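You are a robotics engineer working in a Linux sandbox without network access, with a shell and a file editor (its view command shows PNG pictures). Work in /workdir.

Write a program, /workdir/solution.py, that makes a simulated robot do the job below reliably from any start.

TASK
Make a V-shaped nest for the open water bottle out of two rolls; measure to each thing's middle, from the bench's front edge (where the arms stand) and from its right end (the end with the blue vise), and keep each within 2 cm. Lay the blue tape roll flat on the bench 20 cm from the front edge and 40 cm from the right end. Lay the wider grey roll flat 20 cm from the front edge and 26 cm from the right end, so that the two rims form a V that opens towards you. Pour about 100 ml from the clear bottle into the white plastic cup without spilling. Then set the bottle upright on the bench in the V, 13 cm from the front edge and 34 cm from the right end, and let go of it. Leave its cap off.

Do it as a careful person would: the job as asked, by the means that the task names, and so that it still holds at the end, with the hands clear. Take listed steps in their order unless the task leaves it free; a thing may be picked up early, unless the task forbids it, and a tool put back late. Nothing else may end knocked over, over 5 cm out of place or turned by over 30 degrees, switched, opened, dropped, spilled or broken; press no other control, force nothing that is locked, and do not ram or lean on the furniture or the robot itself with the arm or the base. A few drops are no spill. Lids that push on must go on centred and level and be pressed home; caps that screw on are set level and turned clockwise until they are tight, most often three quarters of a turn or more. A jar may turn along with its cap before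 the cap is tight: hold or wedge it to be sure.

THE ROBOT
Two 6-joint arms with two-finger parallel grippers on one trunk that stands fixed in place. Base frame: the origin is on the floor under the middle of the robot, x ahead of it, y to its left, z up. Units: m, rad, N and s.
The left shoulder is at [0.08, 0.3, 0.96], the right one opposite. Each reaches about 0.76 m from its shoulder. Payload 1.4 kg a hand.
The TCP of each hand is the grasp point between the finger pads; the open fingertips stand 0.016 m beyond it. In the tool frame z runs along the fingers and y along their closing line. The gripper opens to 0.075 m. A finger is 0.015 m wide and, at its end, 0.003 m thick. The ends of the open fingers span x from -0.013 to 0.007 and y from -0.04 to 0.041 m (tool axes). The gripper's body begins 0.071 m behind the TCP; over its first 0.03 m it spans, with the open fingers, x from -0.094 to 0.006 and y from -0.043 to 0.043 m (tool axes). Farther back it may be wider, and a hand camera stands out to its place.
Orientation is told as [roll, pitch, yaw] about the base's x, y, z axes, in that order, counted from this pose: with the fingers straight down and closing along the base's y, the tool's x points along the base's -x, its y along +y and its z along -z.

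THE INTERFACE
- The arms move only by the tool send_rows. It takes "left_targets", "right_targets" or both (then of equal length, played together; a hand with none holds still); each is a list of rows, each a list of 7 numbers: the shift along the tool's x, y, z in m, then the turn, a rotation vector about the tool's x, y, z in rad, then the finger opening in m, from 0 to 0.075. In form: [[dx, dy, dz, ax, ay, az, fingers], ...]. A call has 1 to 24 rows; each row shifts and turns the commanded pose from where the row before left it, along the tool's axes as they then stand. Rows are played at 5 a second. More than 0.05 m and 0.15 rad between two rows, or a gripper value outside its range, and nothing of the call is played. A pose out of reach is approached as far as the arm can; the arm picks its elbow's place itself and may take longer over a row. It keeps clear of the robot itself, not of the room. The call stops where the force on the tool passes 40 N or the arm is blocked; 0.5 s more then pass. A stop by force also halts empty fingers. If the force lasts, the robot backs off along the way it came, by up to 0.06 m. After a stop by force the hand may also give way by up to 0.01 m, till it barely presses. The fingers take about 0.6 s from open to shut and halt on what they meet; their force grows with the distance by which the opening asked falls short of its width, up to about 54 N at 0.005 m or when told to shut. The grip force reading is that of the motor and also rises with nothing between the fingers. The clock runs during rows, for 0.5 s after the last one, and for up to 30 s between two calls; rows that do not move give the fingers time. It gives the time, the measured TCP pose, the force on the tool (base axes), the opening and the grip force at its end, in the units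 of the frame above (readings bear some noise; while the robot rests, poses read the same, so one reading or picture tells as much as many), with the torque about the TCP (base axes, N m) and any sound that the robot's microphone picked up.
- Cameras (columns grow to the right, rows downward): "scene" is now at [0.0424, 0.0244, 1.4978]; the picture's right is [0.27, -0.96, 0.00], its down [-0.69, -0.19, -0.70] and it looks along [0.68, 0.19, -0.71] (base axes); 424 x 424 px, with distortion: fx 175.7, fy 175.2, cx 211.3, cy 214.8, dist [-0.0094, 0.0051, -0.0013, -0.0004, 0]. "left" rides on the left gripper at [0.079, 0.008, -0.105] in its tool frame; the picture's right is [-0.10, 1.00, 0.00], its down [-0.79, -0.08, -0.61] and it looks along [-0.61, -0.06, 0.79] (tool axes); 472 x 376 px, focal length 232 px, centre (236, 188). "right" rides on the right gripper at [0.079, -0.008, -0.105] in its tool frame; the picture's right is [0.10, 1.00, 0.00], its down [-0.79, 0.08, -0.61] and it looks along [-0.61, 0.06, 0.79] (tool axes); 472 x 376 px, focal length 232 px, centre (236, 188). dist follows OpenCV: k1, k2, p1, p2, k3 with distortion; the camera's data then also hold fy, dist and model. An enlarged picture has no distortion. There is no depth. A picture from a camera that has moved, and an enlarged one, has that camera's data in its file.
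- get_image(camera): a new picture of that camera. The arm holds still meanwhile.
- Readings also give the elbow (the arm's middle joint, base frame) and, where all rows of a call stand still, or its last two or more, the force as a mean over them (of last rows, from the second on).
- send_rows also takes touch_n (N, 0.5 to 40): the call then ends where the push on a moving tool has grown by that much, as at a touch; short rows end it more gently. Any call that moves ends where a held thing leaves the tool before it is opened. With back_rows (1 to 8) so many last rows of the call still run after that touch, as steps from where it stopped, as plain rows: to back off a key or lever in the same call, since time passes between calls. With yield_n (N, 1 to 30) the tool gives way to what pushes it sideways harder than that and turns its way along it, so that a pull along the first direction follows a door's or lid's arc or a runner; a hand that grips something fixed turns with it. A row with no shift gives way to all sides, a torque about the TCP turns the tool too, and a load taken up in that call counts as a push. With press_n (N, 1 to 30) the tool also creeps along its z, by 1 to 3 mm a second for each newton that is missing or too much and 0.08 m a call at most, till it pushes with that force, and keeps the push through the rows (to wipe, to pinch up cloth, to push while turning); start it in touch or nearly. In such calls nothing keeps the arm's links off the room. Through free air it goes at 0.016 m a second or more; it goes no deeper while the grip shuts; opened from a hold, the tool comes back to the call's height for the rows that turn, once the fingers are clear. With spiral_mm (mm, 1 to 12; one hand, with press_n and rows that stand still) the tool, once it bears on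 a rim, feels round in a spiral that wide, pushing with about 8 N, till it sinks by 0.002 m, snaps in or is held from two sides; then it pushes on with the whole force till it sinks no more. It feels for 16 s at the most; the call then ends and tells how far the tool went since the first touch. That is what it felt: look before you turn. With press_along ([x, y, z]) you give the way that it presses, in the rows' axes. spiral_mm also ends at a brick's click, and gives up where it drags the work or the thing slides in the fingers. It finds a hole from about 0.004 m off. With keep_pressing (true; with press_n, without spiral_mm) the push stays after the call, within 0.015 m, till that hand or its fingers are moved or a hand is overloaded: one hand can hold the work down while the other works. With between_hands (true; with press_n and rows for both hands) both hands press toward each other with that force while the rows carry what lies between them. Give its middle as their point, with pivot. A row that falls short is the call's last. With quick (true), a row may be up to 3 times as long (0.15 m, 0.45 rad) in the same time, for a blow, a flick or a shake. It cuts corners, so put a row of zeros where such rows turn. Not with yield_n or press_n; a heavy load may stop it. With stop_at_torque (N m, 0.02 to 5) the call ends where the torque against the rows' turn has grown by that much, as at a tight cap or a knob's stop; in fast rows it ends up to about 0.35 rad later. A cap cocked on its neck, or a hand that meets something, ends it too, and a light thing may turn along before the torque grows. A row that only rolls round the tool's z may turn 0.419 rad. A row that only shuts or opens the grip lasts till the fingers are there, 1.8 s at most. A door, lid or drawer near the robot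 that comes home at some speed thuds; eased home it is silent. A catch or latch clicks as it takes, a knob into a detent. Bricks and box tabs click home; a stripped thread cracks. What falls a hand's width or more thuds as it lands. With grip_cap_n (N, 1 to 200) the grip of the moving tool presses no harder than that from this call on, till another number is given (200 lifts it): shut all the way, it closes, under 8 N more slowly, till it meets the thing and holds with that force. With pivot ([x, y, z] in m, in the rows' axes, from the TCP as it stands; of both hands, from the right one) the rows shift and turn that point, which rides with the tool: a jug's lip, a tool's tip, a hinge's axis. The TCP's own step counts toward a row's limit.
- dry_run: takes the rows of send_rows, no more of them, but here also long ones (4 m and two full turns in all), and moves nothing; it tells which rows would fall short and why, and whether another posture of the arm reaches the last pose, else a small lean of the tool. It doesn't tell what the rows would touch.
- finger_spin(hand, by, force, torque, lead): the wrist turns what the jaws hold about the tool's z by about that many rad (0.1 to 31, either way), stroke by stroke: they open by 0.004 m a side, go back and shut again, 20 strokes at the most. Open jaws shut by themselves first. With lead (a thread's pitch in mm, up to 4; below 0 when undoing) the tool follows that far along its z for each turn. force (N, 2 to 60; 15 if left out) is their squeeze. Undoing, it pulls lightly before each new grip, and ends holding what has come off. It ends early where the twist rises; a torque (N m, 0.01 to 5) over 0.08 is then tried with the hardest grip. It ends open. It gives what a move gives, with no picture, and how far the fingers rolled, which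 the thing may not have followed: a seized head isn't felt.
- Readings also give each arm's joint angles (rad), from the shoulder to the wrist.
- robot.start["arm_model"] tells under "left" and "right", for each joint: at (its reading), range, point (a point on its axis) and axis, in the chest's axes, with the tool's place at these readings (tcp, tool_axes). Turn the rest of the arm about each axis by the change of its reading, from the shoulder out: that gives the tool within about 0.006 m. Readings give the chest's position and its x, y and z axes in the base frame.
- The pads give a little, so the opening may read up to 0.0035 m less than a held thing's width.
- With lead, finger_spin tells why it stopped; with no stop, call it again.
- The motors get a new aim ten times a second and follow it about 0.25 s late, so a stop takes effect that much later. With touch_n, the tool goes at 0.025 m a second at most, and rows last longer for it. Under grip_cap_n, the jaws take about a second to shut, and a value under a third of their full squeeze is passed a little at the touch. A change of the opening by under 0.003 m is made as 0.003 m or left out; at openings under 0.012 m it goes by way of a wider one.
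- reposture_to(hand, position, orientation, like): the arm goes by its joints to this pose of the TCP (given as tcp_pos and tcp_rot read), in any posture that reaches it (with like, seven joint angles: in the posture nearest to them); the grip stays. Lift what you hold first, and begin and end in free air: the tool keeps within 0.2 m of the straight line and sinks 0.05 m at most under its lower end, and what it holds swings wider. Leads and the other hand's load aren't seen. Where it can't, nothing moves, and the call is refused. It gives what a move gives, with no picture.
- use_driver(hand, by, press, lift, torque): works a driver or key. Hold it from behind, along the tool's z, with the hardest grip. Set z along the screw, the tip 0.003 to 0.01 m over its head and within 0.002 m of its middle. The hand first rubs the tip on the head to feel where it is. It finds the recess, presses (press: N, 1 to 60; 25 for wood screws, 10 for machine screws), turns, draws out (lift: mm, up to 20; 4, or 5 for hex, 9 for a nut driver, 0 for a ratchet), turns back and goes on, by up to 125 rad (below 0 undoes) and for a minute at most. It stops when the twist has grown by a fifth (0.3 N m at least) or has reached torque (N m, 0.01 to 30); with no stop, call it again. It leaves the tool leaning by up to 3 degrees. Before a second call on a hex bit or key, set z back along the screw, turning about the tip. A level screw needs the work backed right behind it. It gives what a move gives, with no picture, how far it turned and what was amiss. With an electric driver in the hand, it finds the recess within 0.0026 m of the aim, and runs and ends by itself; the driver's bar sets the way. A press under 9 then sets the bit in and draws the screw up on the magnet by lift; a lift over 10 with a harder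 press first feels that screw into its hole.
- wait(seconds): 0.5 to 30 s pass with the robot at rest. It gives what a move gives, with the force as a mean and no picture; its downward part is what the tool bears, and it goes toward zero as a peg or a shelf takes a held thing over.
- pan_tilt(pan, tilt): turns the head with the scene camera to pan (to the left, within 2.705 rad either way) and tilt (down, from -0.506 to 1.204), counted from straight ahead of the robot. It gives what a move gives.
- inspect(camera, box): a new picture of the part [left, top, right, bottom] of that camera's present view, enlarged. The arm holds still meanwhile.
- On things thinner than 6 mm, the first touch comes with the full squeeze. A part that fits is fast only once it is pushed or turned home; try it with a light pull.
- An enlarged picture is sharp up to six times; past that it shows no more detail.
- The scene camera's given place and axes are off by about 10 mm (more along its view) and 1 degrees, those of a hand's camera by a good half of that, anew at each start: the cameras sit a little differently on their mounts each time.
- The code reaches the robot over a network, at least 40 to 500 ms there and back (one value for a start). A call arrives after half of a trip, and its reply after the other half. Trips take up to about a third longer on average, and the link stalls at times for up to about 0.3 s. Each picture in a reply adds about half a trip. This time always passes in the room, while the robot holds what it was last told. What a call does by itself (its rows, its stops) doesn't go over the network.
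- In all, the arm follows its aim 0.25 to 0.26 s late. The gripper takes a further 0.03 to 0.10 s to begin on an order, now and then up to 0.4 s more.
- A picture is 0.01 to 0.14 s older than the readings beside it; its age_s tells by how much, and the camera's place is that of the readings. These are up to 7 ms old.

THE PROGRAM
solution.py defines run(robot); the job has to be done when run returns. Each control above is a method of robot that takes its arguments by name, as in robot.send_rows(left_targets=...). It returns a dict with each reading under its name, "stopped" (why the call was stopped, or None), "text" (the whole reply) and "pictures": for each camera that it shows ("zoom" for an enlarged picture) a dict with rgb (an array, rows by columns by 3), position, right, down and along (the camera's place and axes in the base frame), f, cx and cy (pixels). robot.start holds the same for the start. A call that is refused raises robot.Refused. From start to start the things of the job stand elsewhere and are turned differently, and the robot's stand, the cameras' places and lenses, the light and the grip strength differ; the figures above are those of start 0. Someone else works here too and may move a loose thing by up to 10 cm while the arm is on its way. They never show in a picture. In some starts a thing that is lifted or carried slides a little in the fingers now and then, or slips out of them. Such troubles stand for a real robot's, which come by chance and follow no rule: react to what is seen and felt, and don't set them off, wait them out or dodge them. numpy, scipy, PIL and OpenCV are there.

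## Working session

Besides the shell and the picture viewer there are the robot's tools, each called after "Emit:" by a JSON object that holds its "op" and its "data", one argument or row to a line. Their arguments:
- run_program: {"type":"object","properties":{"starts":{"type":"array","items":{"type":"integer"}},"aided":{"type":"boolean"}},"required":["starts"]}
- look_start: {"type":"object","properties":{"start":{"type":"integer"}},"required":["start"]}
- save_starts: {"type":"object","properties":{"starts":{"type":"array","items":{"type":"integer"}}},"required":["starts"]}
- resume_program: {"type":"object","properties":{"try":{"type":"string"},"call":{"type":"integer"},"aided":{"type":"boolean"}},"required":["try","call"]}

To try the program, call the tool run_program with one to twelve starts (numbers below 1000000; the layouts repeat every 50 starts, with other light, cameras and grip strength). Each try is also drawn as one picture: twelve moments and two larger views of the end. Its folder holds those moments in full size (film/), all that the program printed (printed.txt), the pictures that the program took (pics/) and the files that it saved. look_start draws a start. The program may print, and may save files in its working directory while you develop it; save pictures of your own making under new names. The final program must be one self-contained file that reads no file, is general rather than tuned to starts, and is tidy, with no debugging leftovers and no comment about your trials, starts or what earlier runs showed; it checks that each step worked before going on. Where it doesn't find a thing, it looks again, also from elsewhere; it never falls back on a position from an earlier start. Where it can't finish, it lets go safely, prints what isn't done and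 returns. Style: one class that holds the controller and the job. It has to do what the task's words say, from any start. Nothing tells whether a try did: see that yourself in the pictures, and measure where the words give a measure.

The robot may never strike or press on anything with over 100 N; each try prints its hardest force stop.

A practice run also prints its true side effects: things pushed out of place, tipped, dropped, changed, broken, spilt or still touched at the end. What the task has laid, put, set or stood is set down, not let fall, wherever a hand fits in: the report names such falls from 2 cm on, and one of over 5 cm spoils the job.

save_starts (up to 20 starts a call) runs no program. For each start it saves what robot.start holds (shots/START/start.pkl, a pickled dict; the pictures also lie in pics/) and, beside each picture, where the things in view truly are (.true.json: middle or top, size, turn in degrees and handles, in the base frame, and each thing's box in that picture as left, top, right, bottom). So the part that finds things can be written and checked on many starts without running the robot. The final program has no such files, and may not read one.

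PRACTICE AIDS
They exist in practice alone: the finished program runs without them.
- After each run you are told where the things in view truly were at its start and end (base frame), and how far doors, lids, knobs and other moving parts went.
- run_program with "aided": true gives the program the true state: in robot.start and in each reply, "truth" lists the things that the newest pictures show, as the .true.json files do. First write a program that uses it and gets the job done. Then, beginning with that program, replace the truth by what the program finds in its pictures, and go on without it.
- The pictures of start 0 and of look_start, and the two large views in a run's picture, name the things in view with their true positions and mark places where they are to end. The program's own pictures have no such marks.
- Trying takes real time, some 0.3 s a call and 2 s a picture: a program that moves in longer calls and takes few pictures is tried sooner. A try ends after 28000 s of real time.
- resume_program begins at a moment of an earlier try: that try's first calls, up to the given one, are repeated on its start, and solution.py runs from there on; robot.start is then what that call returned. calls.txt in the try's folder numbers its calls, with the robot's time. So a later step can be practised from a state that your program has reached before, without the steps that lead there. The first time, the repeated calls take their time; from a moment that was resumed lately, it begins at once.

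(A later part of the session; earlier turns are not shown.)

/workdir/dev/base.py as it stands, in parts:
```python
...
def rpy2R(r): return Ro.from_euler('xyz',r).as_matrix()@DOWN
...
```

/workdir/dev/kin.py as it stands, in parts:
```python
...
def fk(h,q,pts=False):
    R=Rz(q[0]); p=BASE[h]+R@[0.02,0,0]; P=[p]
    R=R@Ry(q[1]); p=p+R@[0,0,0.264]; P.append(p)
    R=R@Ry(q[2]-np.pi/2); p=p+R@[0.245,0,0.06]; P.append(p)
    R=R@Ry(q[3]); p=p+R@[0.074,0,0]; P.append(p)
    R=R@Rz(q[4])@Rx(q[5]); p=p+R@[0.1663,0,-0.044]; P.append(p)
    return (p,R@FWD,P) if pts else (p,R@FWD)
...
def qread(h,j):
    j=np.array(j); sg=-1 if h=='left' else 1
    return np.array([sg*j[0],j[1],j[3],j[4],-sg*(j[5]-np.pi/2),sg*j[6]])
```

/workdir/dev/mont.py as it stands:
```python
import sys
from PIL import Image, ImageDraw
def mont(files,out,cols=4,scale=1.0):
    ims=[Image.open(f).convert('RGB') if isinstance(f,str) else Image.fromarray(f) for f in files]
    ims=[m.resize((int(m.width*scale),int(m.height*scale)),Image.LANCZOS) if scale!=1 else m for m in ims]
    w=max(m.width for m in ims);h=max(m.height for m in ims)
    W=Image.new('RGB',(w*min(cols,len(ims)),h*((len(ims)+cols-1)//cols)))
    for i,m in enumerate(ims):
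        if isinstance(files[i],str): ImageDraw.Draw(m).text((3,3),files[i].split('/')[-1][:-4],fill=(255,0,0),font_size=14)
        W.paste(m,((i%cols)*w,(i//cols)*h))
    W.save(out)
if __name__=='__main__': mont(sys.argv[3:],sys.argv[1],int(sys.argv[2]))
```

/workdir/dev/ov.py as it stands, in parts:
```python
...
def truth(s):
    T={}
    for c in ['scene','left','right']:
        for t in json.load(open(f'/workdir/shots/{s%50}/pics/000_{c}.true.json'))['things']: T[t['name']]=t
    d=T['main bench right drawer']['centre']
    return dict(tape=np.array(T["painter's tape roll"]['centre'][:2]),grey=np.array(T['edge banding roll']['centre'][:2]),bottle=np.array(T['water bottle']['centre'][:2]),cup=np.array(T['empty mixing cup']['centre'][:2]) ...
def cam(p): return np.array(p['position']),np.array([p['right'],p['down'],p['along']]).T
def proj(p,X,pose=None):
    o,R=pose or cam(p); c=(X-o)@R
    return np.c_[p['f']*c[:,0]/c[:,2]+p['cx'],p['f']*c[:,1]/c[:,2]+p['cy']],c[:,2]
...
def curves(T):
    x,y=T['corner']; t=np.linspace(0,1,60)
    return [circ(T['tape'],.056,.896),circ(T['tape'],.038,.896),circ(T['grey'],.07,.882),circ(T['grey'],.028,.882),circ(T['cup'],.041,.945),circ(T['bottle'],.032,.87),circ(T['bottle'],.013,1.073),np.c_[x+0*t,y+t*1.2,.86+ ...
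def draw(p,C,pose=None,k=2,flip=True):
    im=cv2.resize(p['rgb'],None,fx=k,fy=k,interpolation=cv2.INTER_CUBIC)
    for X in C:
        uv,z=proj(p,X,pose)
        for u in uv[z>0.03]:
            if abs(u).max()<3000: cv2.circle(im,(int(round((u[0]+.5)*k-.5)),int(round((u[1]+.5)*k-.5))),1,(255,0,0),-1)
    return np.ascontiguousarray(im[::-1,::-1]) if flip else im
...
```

View /workdir/pics/a.png

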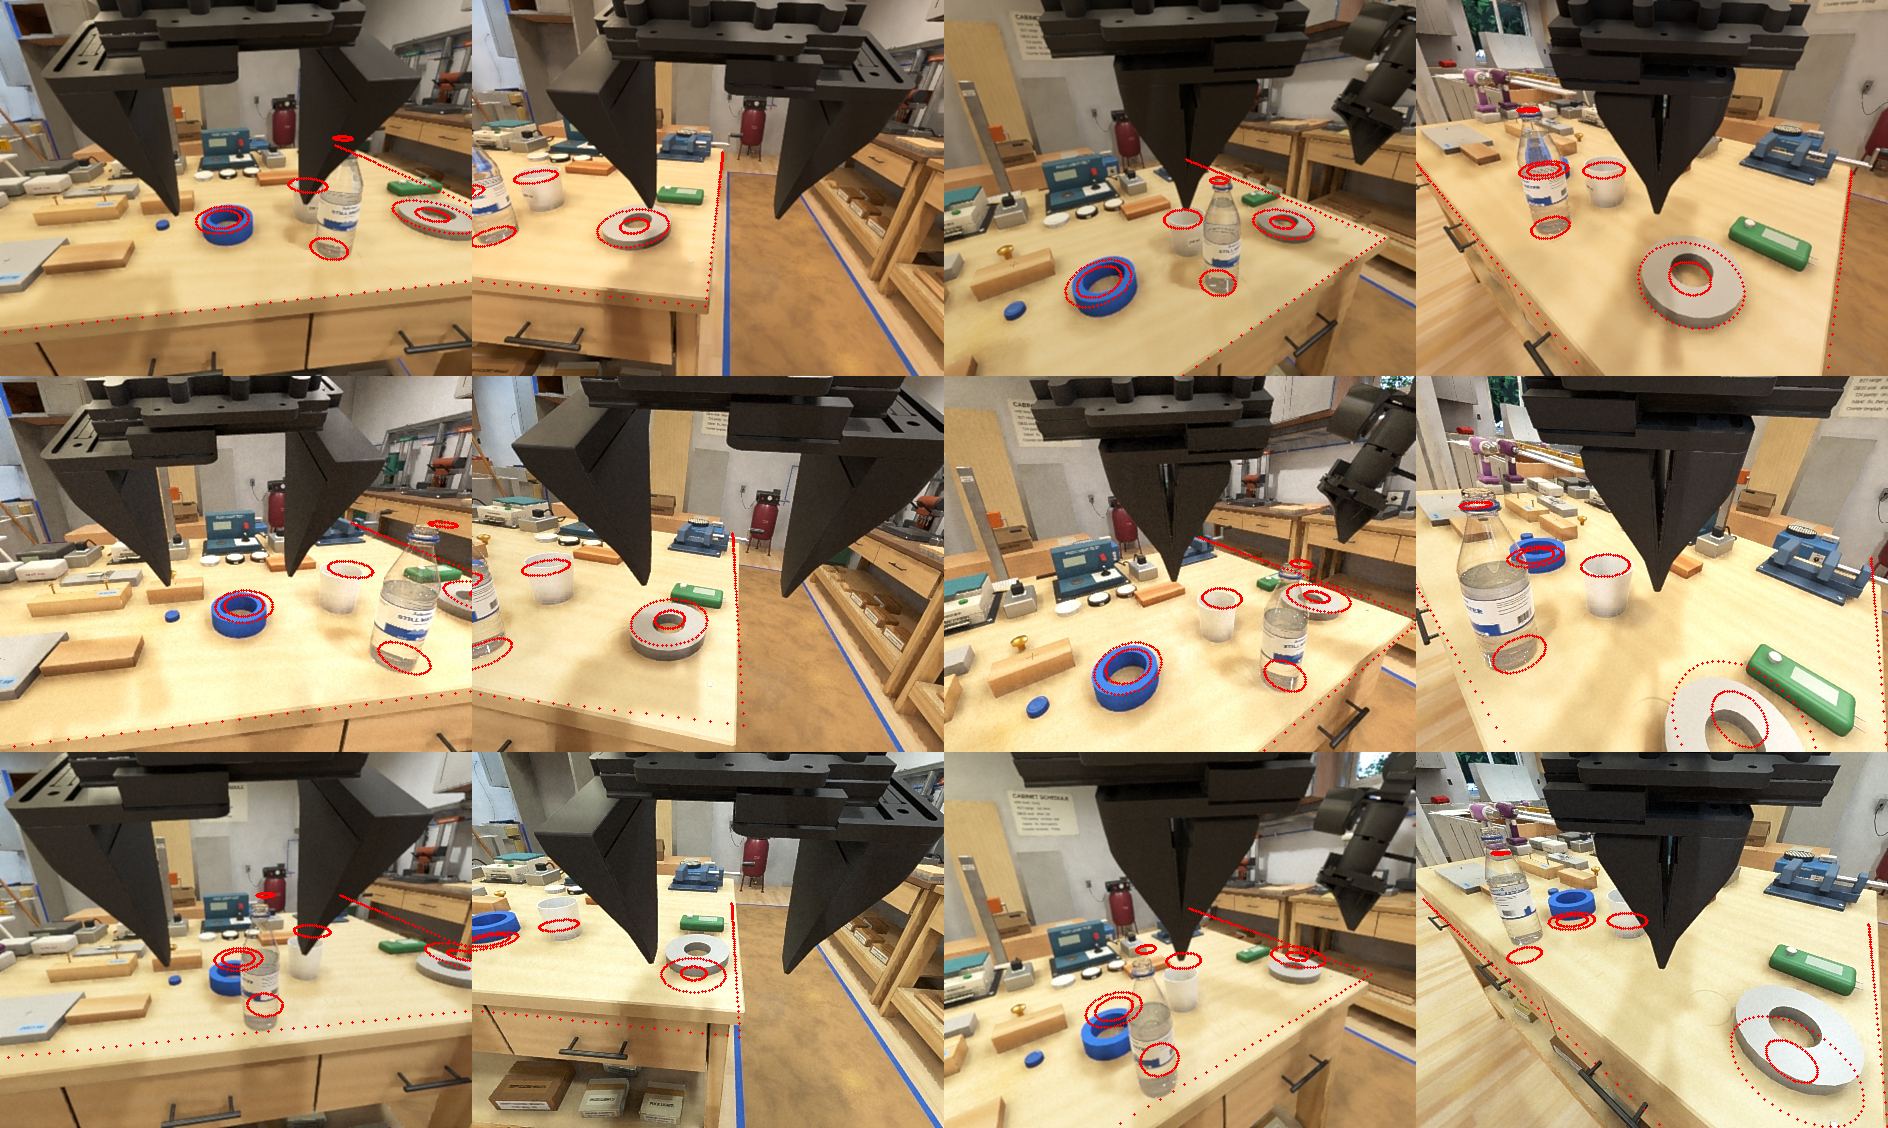

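```bash
cd /workdir; cat > dev/ba.py <<'E'
from ov import *
from base import rpy2R
from scipy.optimize import least_squares
from scipy import sparse
import scipy.sparse.linalg as sla
np.set_printoptions(precision=4,suppress=True,linewidth=180)
def gmask(rgb):
    g=cv2.GaussianBlur(rgb,(0,0),1).max(2)<95
    g[:140]=0
    g=cv2.morphologyEx(g.astype(np.uint8),cv2.MORPH_OPEN,np.ones((5,5)))
    n,lab=cv2.connectedComponents(g)
    m=lab==np.bincount(lab[300:,150:320][g[300:,150:320]>0]).argmax()
    m[290:,60:420]=1
    return cv2.dilate(m.astype(np.uint8),np.ones((13,13)))==0
def load(run):
    V=[]
    for l in pickle.load(open(run+'/log.pkl','rb')):
        if l['box'] is not None or l['cam']=='scene': continue
        h=l['cam'];p=l['reply']['pictures'][h];st=l['state']
        V.append(dict(h=h,p=p,q=qread(h,st[h+'_joint angles']),tcp=np.array(st[h+'_tcp_pos']),Rt=rpy2R(st[h+'_tcp_rot']),tag=l['tag']))
    return V
def tracks(V):
    sift=cv2.SIFT_create(contrastThreshold=0.02)
    for v in V:
        g=cv2.cvtColor(v['p']['rgb'],cv2.COLOR_RGB2GRAY)
        k,d=sift.detectAndCompute(g,gmask(v['p']['rgb']).astype(np.uint8))
        v['uv']=np.array([a.pt for a in k])-0.25; v['d']=np.sqrt(d/d.sum(1,keepdims=True))
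    par={}
    def find(a):
        while par.setdefault(a,a)!=a: a=par[a]
        return a
    K=np.array([[232,0,236],[0,232,188],[0,0,1.]])
    for i in range(len(V)):
        for j in range(i):
            S=V[i]['d']@V[j]['d'].T; D=np.sqrt(np.maximum(2-2*S,0)); o=np.argsort(D,1)[:,:2]; ii=np.arange(len(D))
            ok=(D[ii,o[:,0]]<0.75*D[ii,o[:,1]])&(D.argmin(0)[o[:,0]]==ii)
            a,b=ii[ok],o[ok,0]
            if len(a)<15: continue
            E,m=cv2.findEssentialMat(V[i]['uv'][a],V[j]['uv'][b],K,cv2.RANSAC,0.999,1.0)
            m=m.ravel()>0
            if m.sum()<15: continue
            for x,y in zip(a[m],b[m]): par[find((i,x))]=find((j,y))
    G={}
    for k in list(par): G.setdefault(find(k),[]).append(k)
    T=[g for g in G.values() if len({i for i,_ in g})==len(g) and len(g)>=3]
    return T
def rays(v,uv):
    p=v['p']; d=np.c_[(uv[:,0]-p['cx'])/p['f'],(uv[:,1]-p['cy'])/p['f'],np.ones(len(uv))]; return d
def fit(V,T,posef,x0,sig,extra=None,iters=25,verbose=True):
    vi=np.array([i for g in T for i,_ in g]); ti=np.array([t for t,g in enumerate(T) for _ in g])
    uv=np.array([V[i]['uv'][k] for g in T for i,k in g]); first=np.array([np.where(ti==t)[0][0] for t in range(len(T))])
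    d=(uv-[236,188])/232
    x=x0.copy(); O,R=posef(x)
    A=O[vi[first]].copy(); B=R[vi[first]].copy(); Y=np.c_[d[first],np.full(len(T),0.8)]
    def res(O,R,Y):
        w=np.einsum('nij,nj->ni',B,np.c_[Y[:,:2],np.ones(len(Y))])[ti]+Y[ti,2:]*(A[ti]-O[vi])
        c=np.einsum('nji,nj->ni',R[vi],w); return (c[:,:2]/c[:,2:]-d)*232
    for it in range(iters):
        O,R=posef(x); r=res(O,R,Y)
        Jx=np.stack([(res(*posef(x+e),Y)-r)/1e-6 for e in np.eye(len(x))*1e-6],2)
        Jy=np.stack([(res(O,R,Y+e)-r)/1e-6 for e in np.eye(3)*1e-6],2)
        sc=max(0.7,20*0.6**it); w=1/(1+(r**2).sum(1)/sc**2)/(0.5*sc)**2
        H=np.einsum('n,nai,naj->ij',w,Jx,Jx,optimize=True)+np.diag(1/sig**2); g=np.einsum('n,nai,na->i',w,Jx,r)+(x-x0)/sig**2
        if extra:
            e0=extra(x,it); Je=np.stack([(extra(x+e,None)-e0)/1e-6 for e in np.eye(len(x))*1e-6],1); we=1/(1+e0**2/4); H+=Je.T@(Je*we[:,None]); g+=Je.T@(e0*we)
        Hy=np.zeros((len(T),3,3)); np.add.at(Hy,ti,np.einsum('n,nai,naj->nij',w,Jy,Jy)); Hy+=np.eye(3)*0.1
        gy=np.zeros((len(T),3)); np.add.at(gy,ti,np.einsum('n,nai,na->ni',w,Jy,r))
        C=np.zeros((len(T),len(x),3)); np.add.at(C,ti,np.einsum('n,nai,naj->nij',w,Jx,Jy))
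        Hi=np.linalg.inv(Hy); CH=C@Hi
        Hs=H-np.einsum('nij,nkj->ik',CH,C,optimize=True)
        dx=-np.linalg.solve(Hs,g-np.einsum('nij,nj->i',CH,gy))
        Y-=np.einsum('nij,nj->ni',Hi,gy+np.einsum('nij,i->nj',C,dx)); x+=dx
    e=np.linalg.norm(res(*posef(x),Y),axis=1)
    if verbose: print('obs',len(e),'median',np.median(e).round(3),'<1px',(e<1).mean().round(3))
    return x,np.linalg.inv(Hs)
def rot(v): return cv2.Rodrigues(np.asarray(v,float))[0]
if __name__=='__main__':
  for s in [0,3,4]:
    V=load(f'runs/006_start{s}'); T=tracks(V); print(s,len(T))
    def free(x):
        x=x.reshape(-1,6); return np.array([cam(v['p'])[0]+a[:3] for v,a in zip(V,x)]),np.array([rot(a[3:])@cam(v['p'])[1] for v,a in zip(V,x)])
    x,_=fit(V,T,free,np.zeros(6*len(V)),np.tile([.01]*3+[.06]*3,len(V)))
    def model(x,joints=True):
        O=[];Rr=[]
        for v in V:
            a=x[:12] if v['h']=='left' else x[12:24]
            p0,R0=fk(v['h'],v['q']); p1,R1=fk(v['h'],v['q']+a[:6]); o,R=cam(v['p'])
            O.append(p1+R1@(R0.T@(o-p0)+a[6:9])); Rr.append(R1@rot(a[9:12])@R0.T@R)
        return np.array(O),np.array(Rr)
    x,C=fit(V,T,model,np.zeros(24),np.tile([1e-5]*6+[.01]*3+[.06]*3,2)); print(x.reshape(2,-1))
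    x,C=fit(V,T,model,np.zeros(24),np.tile([.04]*6+[.01]*3+[.03]*3,2)); print(x.reshape(2,-1)); print(np.sqrt(np.diag(C)).reshape(2,-1))
    pickle.dump((V,T),open(f'dev/tr{s}.pkl','wb'))
E
time python3 dev/ba.py
```

```text
0 1042
obs 4584 median 0.262 <1px 0.9
obs 4584 median 0.664 <1px 0.635
[[ 0.     -0.     -0.      0.      0.     -0.      0.0006  0.0011 -0.0242 -0.011  -0.0069 -0.0027]
 [-0.      0.      0.      0.     -0.      0.     -0.0017  0.0043 -0.0171  0.0027  0.0126  0.0005]]
obs 4584 median 0.436 <1px 0.799
[[-0.011   0.0105  0.029  -0.0058  0.0171 -0.0252  0.0018  0.0044 -0.0104 -0.0056 -0.0067  0.0054]
 [ 0.0128  0.025   0.0376 -0.0088 -0.0078 -0.0044  0.0045  0.0049 -0.0204 -0.0006 -0.0072  0.0171]]
[[0.0012 0.0012 0.0032 0.0025 0.0004 0.0228 0.0004 0.0029 0.0006 0.0002 0.0003 0.0228]
 [0.0011 0.0014 0.0044 0.0037 0.0005 0.0228 0.0003 0.0029 0.0009 0.0003 0.0003 0.0228]]
3 820
obs 3608 median 0.284 <1px 0.885
obs 3608 median 0.615 <1px 0.635
[[-0.      0.      0.      0.     -0.      0.      0.0116 -0.0023  0.007  -0.0058 -0.0008 -0.0048]
 [-0.     -0.     -0.     -0.     -0.     -0.     -0.0001  0.0012  0.01    0.0142 -0.0129 -0.0893]]
obs 3608 median 0.44 <1px 0.79
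[[ 0.0105  0.0065  0.0128 -0.0107 -0.0252  0.0321  0.011  -0.0062 -0.0092 -0.0102 -0.0066 -0.0202]
 [ 0.0283  0.0265  0.0659 -0.1078 -0.0441 -0.0354 -0.0055  0.0012 -0.0167  0.0003  0.0076 -0.0272]]
[[0.0014 0.0014 0.0038 0.003  0.0005 0.0227 0.0003 0.003  0.0007 0.0003 0.0004 0.0227]
 [0.0012 0.0016 0.0056 0.0047 0.0006 0.023  0.0004 0.0027 0.0011 0.0003 0.0004 0.023 ]]
4 847
obs 3680 median 0.267 <1px 0.881
obs 3680 median 0.655 <1px 0.604
[[-0.     -0.     -0.     -0.     -0.      0.      0.0183  0.0205  0.0132  0.023  -0.0393  0.0191]
 [ 0.      0.      0.      0.      0.      0.      0.002   0.0012 -0.0049 -0.006   0.1301  0.0218]]
obs 3680 median 0.447 <1px 0.768
[[-0.0349  0.0017  0.011  -0.053  -0.0358  0.0179 -0.0025  0.0008 -0.001  -0.0039 -0.0011  0.0094]
 [-0.0241  0.018   0.0212  0.0968 -0.009   0.0286  0.0023  0.0066 -0.0049 -0.0068 -0.0146  0.0043]]
[[0.0018 0.0017 0.0043 0.0033 0.0005 0.023  0.0004 0.0028 0.0008 0.0002 0.0003 0.023 ]
 [0.0019 0.0019 0.006  0.0051 0.0008 0.0229 0.0004 0.0029 0.0013 0.0004 0.0005 0.0229]]
real	0m30.661s
user	0m58.494s
sys	0m0.543s
```

```bash
cd /workdir; cat > dev/ba2.py <<'E'
from ba import *
from scipy.ndimage import map_coordinates
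def edgepts(v,pose,C,L):
    p=v['p']; im=cv2.GaussianBlur(p['rgb'].astype(np.float32),(0,0),0.7); m=gmask(p['rgb']); out=[]
    for X in C:
        Xm=(X[1:]+X[:-1])/2; X=X[:-1] ; 
        uv,z=proj(p,X,pose); u2,_=proj(p,X+(np.gradient(X,axis=0))*0.01,pose); t=u2-uv; n=np.c_[-t[:,1],t[:,0]]; n/=np.linalg.norm(n,axis=1)[:,None]
        ok=(z>0.05)&(uv[:,0]>5)&(uv[:,0]<466)&(uv[:,1]>5)&(uv[:,1]<370)
        ok[ok]=m[uv[ok,1].astype(int),uv[ok,0].astype(int)]
        if not ok.any(): continue
        s=np.arange(-L,L+.01,.25); P=uv[ok,None]+n[ok,None]*s[None,:,None]
        I=np.stack([map_coordinates(im[...,c],[P[...,1],P[...,0]],order=1,mode='nearest') for c in range(3)],-1)
        G=np.linalg.norm(I[:,4:]-I[:,:-4],axis=2); s=s[2:-2]; k=(G*np.exp(-s**2/2/L**2)).argmax(1); i=np.arange(len(k))
        good=(G[i,k]>8)&(k>0)&(k<len(s)-1)
        out.append(np.c_[X[ok],uv[ok]+n[ok]*s[k][:,None],n[ok]][good])
    return np.concatenate(out) if out else np.zeros((0,7))
def anchors(V,Tr,posef):
    C=curves(Tr); C=C[:5]+C[7:]; st={}
    def extra(x,it):
        O,R=posef(x)
        if it is not None:
            st['L']=max(2.5,14*0.8**it); st['E']=[edgepts(v,(O[i],R[i]),C,st['L']) for i,v in enumerate(V)]
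        return np.concatenate([((proj(v['p'],E[:,:3],(O[i],R[i]))[0]-E[:,3:5])*E[:,5:]).sum(1) for i,(v,E) in enumerate(zip(V,st['E']))])/(st['L']*0.15)
    return extra
if __name__=='__main__':
  out=[]
  for s in [0,3,4]:
    V,T=pickle.load(open(f'dev/tr{s}.pkl','rb')); Tr=truth(s)
    def model(x):
        O=[];Rr=[]
        for v in V:
            a=x[:15] if v['h']=='left' else x[15:]
            p0,R0=fk(v['h'],v['q']); p1,R1=fk(v['h'],v['q']+a[:6]); o,R=cam(v['p'])
            O.append(p1+R1@(R0.T@(o-p0)+a[6:9])+a[12:]); Rr.append(R1@rot(a[9:12])@R0.T@R)
        return np.array(O),np.array(Rr)
    sg=np.tile([.04]*6+[.007]*3+[.01]*3+[.003]*3,2)
    x,C=fit(V,T,model,np.zeros(30),sg)
    x,C=fit(V,T,lambda y:model(x+y),np.zeros(30),sg,extra=anchors(V,Tr,lambda y:model(x+y)))[0]+x,0; print(x.reshape(2,-1))
    O,R=model(x)
    def free(x):
        x=x.reshape(-1,6); return O+x[:,:3],np.array([rot(a[3:])@r for r,a in zip(R,x)])
    y,_=fit(V,T,free,np.zeros(6*len(V)),np.tile([.005]*3+[.01]*3,len(V)),extra=anchors(V,Tr,free),iters=16)
    O2,R2=free(y)
    for h in ['left','right']:
      for i,v in enumerate(V):
        if v['h']!=h: continue
        o,Rr=cam(v['p']); D=R2[i]@Rr.T; tcp=O2[i]+D@(v['tcp']-o)
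        print(h[0],v['q'].round(2),'dTCP',((tcp-v['tcp'])*1e3).round(1),'tool',(v['Rt'].T@(tcp-v['tcp'])*1e3).round(1),'rot tool',np.degrees(v['Rt'].T@cv2.Rodrigues(D)[0].ravel()).round(2),'vs model',(y.reshape(-1,6)[i,:3]*1e3).round(1),np.degrees(y.reshape(-1,6)[i,3:]).round(2))
    pickle.dump((V,O2,R2),open(f'dev/true{s}.pkl','wb'))
    for i in [0,1,8,9]: out.append(draw(V[i]['p'],curves(Tr),(O2[i],R2[i]),k=1))
  mont(out,'pics/a.png',4)
E
time python3 dev/ba2.py
```

```text
obs 4584 median 0.435 <1px 0.8
obs 4584 median 0.455 <1px 0.779
[[-0.0159  0.0044 -0.0046  0.0249  0.0172 -0.0252  0.0024  0.0043 -0.0043 -0.0057 -0.0099  0.0064  0.0091  0.0023  0.0001]
 [ 0.0108  0.0113  0.0356 -0.0034 -0.0101  0.005   0.0048  0.0041 -0.0194  0.0001 -0.0085  0.0085  0.0102  0.0007 -0.0007]]
obs 4584 median 0.268 <1px 0.898
l [-0.   -0.32  1.65  1.3   0.    0.  ] dTCP [-0.2  3.6 -1. ] tool [0.7 3.6 0.8] rot tool [-0.83  0.33 -0.37] vs model [-1.4 -1.2 -4.5] [-0.1  -0.51  0.06]
l [-0.43 -0.08  1.17  1.4  -0.    0.  ] dTCP [-1.5  5.2 -1.3] tool [ 3.6  4.1 -1.2] rot tool [-1.27  0.42 -0.4 ] vs model [-4.2 -2.7 -3. ] [ 0.14 -0.54  0.35]
l [-0.26  0.17  0.94  1.33  0.    0.  ] dTCP [-2.3  2.8 -1. ] tool [ 2.9  2.1 -1.2] rot tool [-0.97  0.47 -0.24] vs model [-3.5 -2.1 -1.9] [ 0.14 -0.43  0.05]
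l [-0.6  -0.07  1.06  1.41 -0.01  0.  ] dTCP [ 0.7  4.4 -3.2] tool [3.6 3.9 1. ] rot tool [-1.26  0.49 -0.29] vs model [-2.9 -4.5 -3.9] [ 0.18 -0.57  0.28]
l [-0.03  0.02  1.11  1.52 -0.2   0.36] dTCP [-1.8  3.  -0.8] tool [ 2.9  2.  -0.8] rot tool [-0.77  0.56 -0.52] vs model [-4.8 -2.7 -3.6] [ 0.14 -0.64  0.19]
l [-0.35 -0.09  0.93  1.4  -0.01  0.  ] dTCP [-2.5  4.6 -2.1] tool [ 4.1  3.5 -1.8] rot tool [-1.02  0.45 -0.38] vs model [-4.5 -2.4 -1.4] [ 0.18 -0.49  0.23]
l [-0.28  0.03  1.03  1.29  0.07  0.62] dTCP [-0.6  1.3 -0.7] tool [ 1.6  0.2 -0.1] rot tool [-0.32  0.55 -0.31] vs model [-3.8 -3.6 -2.9] [ 0.09 -0.49  0.17]
l [-0.07  0.04  1.04  1.28 -0.07 -0.61] dTCP [-3.7  2.6 -3. ] tool [ 2.7  4.7 -0.8] rot tool [-1.14  0.03 -0.37] vs model [-3.5  0.5 -1.8] [-0.   -0.52 -0.1 ]
l [-0.25  0.17  0.94  1.32 -0.01 -0.  ] dTCP [-1.9  4.4 -1. ] tool [ 2.9  3.8 -1.2] rot tool [-1.05  0.47 -0.53] vs model [-3.2 -1.  -1.8] [ 0.03 -0.4   0.31]
l [-0.43 -0.07  1.17  1.39 -0.   -0.  ] dTCP [-1.3  4.9 -1.2] tool [ 3.3  3.9 -1. ] rot tool [-1.25  0.43 -0.38] vs model [-3.9 -2.9 -2.9] [ 0.14 -0.51  0.32]
r [-0.   -0.31  1.64  1.3  -0.   -0.  ] dTCP [-5.9  4.1 -0.8] tool [ 5.5  4.1 -2.2] rot tool [0.12 1.42 0.23] vs model [-2.2 -1.5 -4.6] [ 0.16 -0.59  0.07]
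r [ 0.43 -0.08  1.17  1.4  -0.    0.  ] dTCP [-6.8  1.3 -2.9] tool [ 6.3  4.  -1.1] rot tool [0.61 1.53 0.12] vs model [-3.   1.8 -4. ] [-0.15 -0.58 -0.11]
r [ 0.26  0.21  0.9   1.3  -0.    0.  ] dTCP [-7.4  3.7 -2.8] tool [ 6.5  5.5 -2.1] rot tool [ 0.24  1.64 -0.02] vs model [-1.9  0.3 -0.7] [-0.13 -0.41  0.2 ]
r [ 0.09  0.25  1.06  1.35 -0.    0.  ] dTCP [-3.2  7.2 -4.3] tool [4.3 7.4 2.7] rot tool [0.1  1.37 0.14] vs model [ 0.5  1.1 -7.2] [ 0.23 -0.62  0.16]
r [ 0.32  0.44  0.92  1.35  0.11 -0.25] dTCP [-5.7  0.5 -0.9] tool [ 4.4  3.6 -1. ] rot tool [0.19 1.79 0.54] vs model [-1.8  2.1 -3.2] [-0.19 -0.45 -0.25]
r [ 0.51 -0.07  0.9   1.41  0.01 -0.  ] dTCP [-8.4  1.5 -5.7] tool [ 8.5  5.5 -1.6] rot tool [ 0.49  1.65 -0.1 ] vs model [-4.7  2.9 -2.6] [-0.37 -0.63  0.02]
r [ 0.28  0.04  1.03  1.3  -0.07 -0.62] dTCP [-7.4  3.  -5.7] tool [ 4.1  8.9 -0.8] rot tool [-0.88  1.31 -0.04] vs model [-2.4  2.3 -2.2] [-0.13 -0.52  0.05]
r [0.07 0.04 1.03 1.29 0.07 0.62] dTCP [-4.4  5.2 -2.6] tool [ 7.   1.8 -0.6] rot tool [1.13 1.12 0.21] vs model [-2.2 -1.4 -2.2] [ 0.02 -0.58  0.3 ]
r [0.26 0.22 0.9  1.29 0.   0.  ] dTCP [-6.8  2.3 -3.4] tool [ 6.8  4.  -1.5] rot tool [0.38 1.66 0.22] vs model [-1.5 -0.5 -1.2] [-0.09 -0.39 -0.05]
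r [ 0.43 -0.07  1.16  1.39  0.01 -0.  ] dTCP [-6.3  1.5 -3.2] tool [ 6.   4.  -0.6] rot tool [0.56 1.59 0.13] vs model [-2.3  2.1 -4. ] [-0.14 -0.53 -0.08]
obs 3608 median 0.44 <1px 0.792
obs 3608 median 0.455 <1px 0.777
[[-0.001   0.0025 -0.014   0.0148 -0.0248  0.0229  0.0112 -0.0069 -0.0071 -0.0129 -0.0102 -0.0092  0.0057  0.0031 -0.0003]
 [ 0.0174  0.0177  0.0578 -0.0997 -0.0453 -0.0588 -0.006   0.0051 -0.0155  0.0014  0.0077 -0.0025 -0.005   0.0049  0.002 ]]
obs 3608 median 0.295 <1px 0.882
l [-0.   -0.31  1.64  1.3   0.    0.  ] dTCP [-14.1  -5.7   3.4] tool [ 10.6  -5.6 -10. ] rot tool [ 0.55 -0.92  0.66] vs model [-5.9 -1.6 -1.8] [ 0.06 -0.51  0.23]
l [-0.44 -0.09  1.19  1.39 -0.    0.  ] dTCP [-15.5  -1.9   1.3] tool [ 9.7 -8.3 -9.1] rot tool [ 0.04 -0.7   0.75] vs model [-5.2 -5.4 -1.1] [ 0.33 -0.47  0.47]
l [-0.27  0.17  0.94  1.34  0.   -0.  ] dTCP [-15.2  -4.1   1.6] tool [ 9.5 -8.  -9.9] rot tool [ 0.27 -0.74  0.92] vs model [-4.8 -4.1 -0.2] [ 0.31 -0.43  0.21]
l [-0.6  -0.07  1.06  1.41 -0.01  0.  ] dTCP [-14.4  -1.5  -1.6] tool [ 9.2 -9.5 -6.1] rot tool [-0.06 -0.6   0.97] vs model [-4.1 -7.8 -2.4] [ 0.45 -0.55  0.42]
l [-0.03  0.02  1.11  1.51 -0.2   0.35] dTCP [-14.8  -1.9   4.5] tool [  8.6  -7.9 -10.4] rot tool [ 0.03 -1.24  0.72] vs model [-5.9 -3.9  0.3] [ 0.34 -0.51  0.4 ]
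l [-0.35 -0.08  0.91  1.41 -0.    0.  ] dTCP [-17.   -2.7  -0.6] tool [  9.9  -8.4 -11.3] rot tool [ 0.09 -0.76  0.98] vs model [-6.2 -4.4  0.8] [ 0.37 -0.5   0.4 ]
l [-0.28  0.03  1.03  1.3   0.07  0.62] dTCP [-12.9   0.4   0.3] tool [ 5.5 -7.1 -9.3] rot tool [-0.1  -1.23  0.85] vs model [-5.  -5.8  1. ] [ 0.32 -0.44  0.38]
l [-0.07  0.04  1.03  1.28 -0.07 -0.62] dTCP [-14.1  -9.2   4.5] tool [ 11.6  -5.4 -11.9] rot tool [ 0.6  -0.24  0.9 ] vs model [-6.  -1.2 -0.8] [ 0.1  -0.68  0.09]
l [-0.26  0.18  0.93  1.33 -0.   -0.  ] dTCP [-14.6  -2.5   1.6] tool [ 9.3 -6.1 -9.9] rot tool [ 0.1  -0.73  0.68] vs model [-4.4 -3.  -0.1] [ 0.29 -0.41  0.51]
l [-0.43 -0.07  1.17  1.39 -0.    0.  ] dTCP [-15.1  -1.7   1.2] tool [ 9.6 -7.9 -8.9] rot tool [ 0.03 -0.66  0.73] vs model [-4.8 -5.2 -1. ] [ 0.34 -0.43  0.5 ]
r [-0.   -0.32  1.65  1.29  0.01 -0.  ] dTCP [9.  4.6 0.3] tool [-7.9  4.6  4.2] rot tool [ 2.07 -1.47 -4.33] vs model [-1.2 -0.9 -4.4] [ 0.16 -0.57  0.08]
r [ 0.44 -0.08  1.18  1.4   0.    0.  ] dTCP [ 6.8 12.6  2. ] tool [-10.4   8.5   5.3] rot tool [ 2.23 -1.41 -4.41] vs model [-2.7 -0.7 -3.9] [ 0.07 -0.53  0.06]
r [0.26 0.22 0.9  1.3  0.   0.  ] dTCP [ 7.9 11.4  3.4] tool [-10.2   9.    4.5] rot tool [ 2.01 -1.31 -4.52] vs model [-0.4 -0.8 -0.7] [-0.06 -0.43  0.27]
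r [ 0.09  0.26  1.06  1.35 -0.    0.  ] dTCP [ 9.2  8.2 -0.7] tool [-8.5  7.4  5.1] rot tool [ 2.05 -1.36 -4.53] vs model [-1.6 -1.7 -2.5] [ 0.15 -0.43  0.27]
r [ 0.33  0.42  0.94  1.35  0.11 -0.25] dTCP [ 6.7 12.6 -2.7] tool [-10.3   6.6   7.7] rot tool [ 2.89 -0.58 -4.58] vs model [-1.7  0.4 -2.6] [-0.06 -0.5  -0.08]
r [ 0.52 -0.09  0.93  1.39  0.01 -0.  ] dTCP [ 3.8 15.2  6.6] tool [-11.9  11.2   4.6] rot tool [ 2.18 -1.34 -4.5 ] vs model [-3.8  1.3 -2.1] [-0.18 -0.62  0.08]
r [ 0.28  0.03  1.03  1.3  -0.07 -0.62] dTCP [ 3.4 14.4  3.8] tool [-13.9   6.1   1.5] rot tool [ 2.79  0.09 -4.3 ] vs model [-2.   0.3 -0.6] [-0.09 -0.49  0.16]
r [0.07 0.04 1.03 1.29 0.07 0.61] dTCP [8.6 3.  3. ] tool [-5.6  6.5  4.2] rot tool [ 0.45 -2.13 -4.56] vs model [-2.2 -1.8 -2.4] [ 0.01 -0.61  0.31]
r [0.26 0.21 0.91 1.29 0.   0.01] dTCP [ 8.5 10.1  3.4] tool [-10.2   7.6   4.7] rot tool [ 2.14 -1.3  -4.29] vs model [ 0.1 -1.5 -0.6] [-0.01 -0.4   0.01]
r [ 0.43 -0.07  1.17  1.39  0.01 -0.  ] dTCP [ 6.8 12.9  2. ] tool [-10.4   8.7   5.5] rot tool [ 2.28 -1.39 -4.45] vs model [-2.7 -0.3 -3.9] [ 0.   -0.54  0.05]
obs 3680 median 0.446 <1px 0.77
obs 3680 median 0.472 <1px 0.742
[[ 0.0029  0.0093 -0.0192 -0.0372 -0.0349  0.0233 -0.0029  0.0005  0.0029 -0.004   0.0006  0.002  -0.009   0.0041 -0.0015]
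 [-0.0156  0.0031  0.0945  0.0291 -0.0034  0.0345  0.0009  0.004  -0.0158 -0.0067 -0.0095  0.0014 -0.0174 -0.0152  0.0118]]
obs 3680 median 0.328 <1px 0.841
l [-0.   -0.31  1.64  1.3   0.   -0.01] dTCP [ 7.3 -1.4  6.7] tool [-9.6 -1.4 -2.2] rot tool [ 1.55 -2.47  1.3 ] vs model [ 0.5 -2.2  2.6] [0.09 0.21 0.1 ]
l [-0.44 -0.08  1.18  1.39 -0.   -0.  ] dTCP [ 1.7 -5.8  5.4] tool [-6.5 -4.6 -1.9] rot tool [ 1.47 -2.74  1.28] vs model [-1.7 -0.9 -0.3] [ 0.04 -0.07  0.17]
l [-0.26  0.18  0.93  1.34 -0.   -0.  ] dTCP [ 2.5 -4.7  6.4] tool [-6.9 -3.9 -2.6] rot tool [ 1.44 -2.68  1.45] vs model [-2.  -2.3  0.9] [ 0.18 -0.04  0.07]
l [-0.61 -0.06  1.03  1.43 -0.    0.01] dTCP [ 1.  -7.3  4.6] tool [-6.8 -5.4 -0.1] rot tool [ 1.56 -2.87  1.46] vs model [ 0.1 -0.4 -2.4] [-0.03 -0.17 -0.02]
l [-0.04  0.02  1.11  1.52 -0.19  0.35] dTCP [ 1.9 -6.6  6. ] tool [-6.9 -5.2 -2.9] rot tool [ 0.07 -3.08  1.64] vs model [-5.2 -6.3  2.1] [ 0.34 -0.1   0.47]
l [-0.34 -0.08  0.92  1.41 -0.01  0.01] dTCP [-1.7 -4.2  9. ] tool [-7.  -4.5 -5.7] rot tool [ 1.28 -2.92  1.46] vs model [-3.9 -1.2  0.2] [ 0.13 -0.28  0.21]
l [-0.28  0.03  1.03  1.29  0.07  0.62] dTCP [-1.2 -8.7  7.6] tool [-9.9 -3.2 -5.1] rot tool [-0.62 -3.11  1.09] vs model [-5.7 -4.5  0.8] [ 0.14 -0.13  0.32]
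l [-0.07  0.04  1.04  1.29 -0.07 -0.62] dTCP [-1.3 -0.5  8.4] tool [-3.4 -3.7 -6.8] rot tool [ 2.81 -1.4   1.86] vs model [-4.4 -1.8  0.9] [ 0.31 -0.25 -0.05]
l [-0.26  0.17  0.95  1.32 -0.   -0.  ] dTCP [ 3.2 -3.   6.5] tool [-7.2 -2.1 -2.5] rot tool [ 1.32 -2.68  1.22] vs model [-1.5 -1.   0.8] [ 0.13 -0.02  0.33]
l [-0.43 -0.07  1.17  1.39 -0.    0.  ] dTCP [ 1.9 -5.9  5.8] tool [-6.9 -4.5 -2.1] rot tool [ 1.48 -2.71  1.25] vs model [-1.5 -1.   0.1] [ 0.03 -0.03  0.18]
r [ 0.   -0.32  1.64  1.31 -0.    0.  ] dTCP [-56.1  -4.8   3.2] tool [ 47.3  -4.9 -30.4] rot tool [1.13 6.98 3.59] vs model [-14.   10.6   6.8] [-0.34  0.3  -1.01]
r [ 0.43 -0.08  1.18  1.4  -0.    0.01] dTCP [-43.7 -12.1  -0.7] tool [ 36.1   7.  -26.5] rot tool [1.44 6.88 3.3 ] vs model [-8.1 12.9  5. ] [-0.53  0.   -0.95]
r [ 0.27  0.23  0.88  1.3  -0.   -0.  ] dTCP [-37.6 -11.   -6.7] tool [ 33.5  -0.6 -21.4] rot tool [1.36 6.88 2.9 ] vs model [-0.7 11.8  2.6] [-0.6   0.05 -0.66]
r [ 0.1   0.25  1.06  1.35 -0.    0.  ] dTCP [-48.  -17.4   6.1] tool [ 41.  -12.7 -28.3] rot tool [0.9  7.14 3.16] vs model [-6.3  1.6  9.2] [-0.45  0.43 -0.49]
r [ 0.33  0.44  0.92  1.36  0.11 -0.25] dTCP [-40.2 -16.4  -4. ] tool [ 40.1   9.1 -14.4] rot tool [-0.74  6.67  4.51] vs model [-0.1 11.7 -2.6] [-0.45 -0.04 -1.01]
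r [ 0.53 -0.07  0.91  1.41 -0.    0.  ] dTCP [-41.9  -8.6  -6.2] tool [ 30.2  13.5 -27.8] rot tool [1.84 6.74 2.56] vs model [-11.8  15.2   3.6] [-0.79 -0.36 -0.83]
r [ 0.29  0.03  1.03  1.3  -0.07 -0.61] dTCP [-48.2 -13.6  -5.6] tool [ 33.1  21.3 -31.5] rot tool [-2.9   6.59  2.49] vs model [-10.8   9.4   7.6] [-0.63 -0.15 -0.93]
r [0.07 0.03 1.04 1.29 0.07 0.62] dTCP [-40.4 -10.4  -0. ] tool [ 20.6 -21.2 -29.4] rot tool [5.09 4.26 3.38] vs model [-7.1  9.8  7.6] [-0.45 -0.09 -0.61]
r [ 0.26  0.21  0.92  1.29 -0.    0.01] dTCP [-36.9 -13.2  -5.4] tool [ 32.8  -3.5 -21.9] rot tool [1.56 6.88 3.24] vs model [ 0.2 10.1  3.7] [-0.51  0.11 -0.96]
r [ 0.44 -0.06  1.17  1.39 -0.01  0.01] dTCP [-43.9 -12.   -1.7] tool [ 36.9   7.3 -25.6] rot tool [1.47 6.86 3.28] vs model [-8.4 13.   3.8] [-0.56 -0.03 -0.96]
real	0m45.878s
user	1m13.246s
sys	0m0.842s
```

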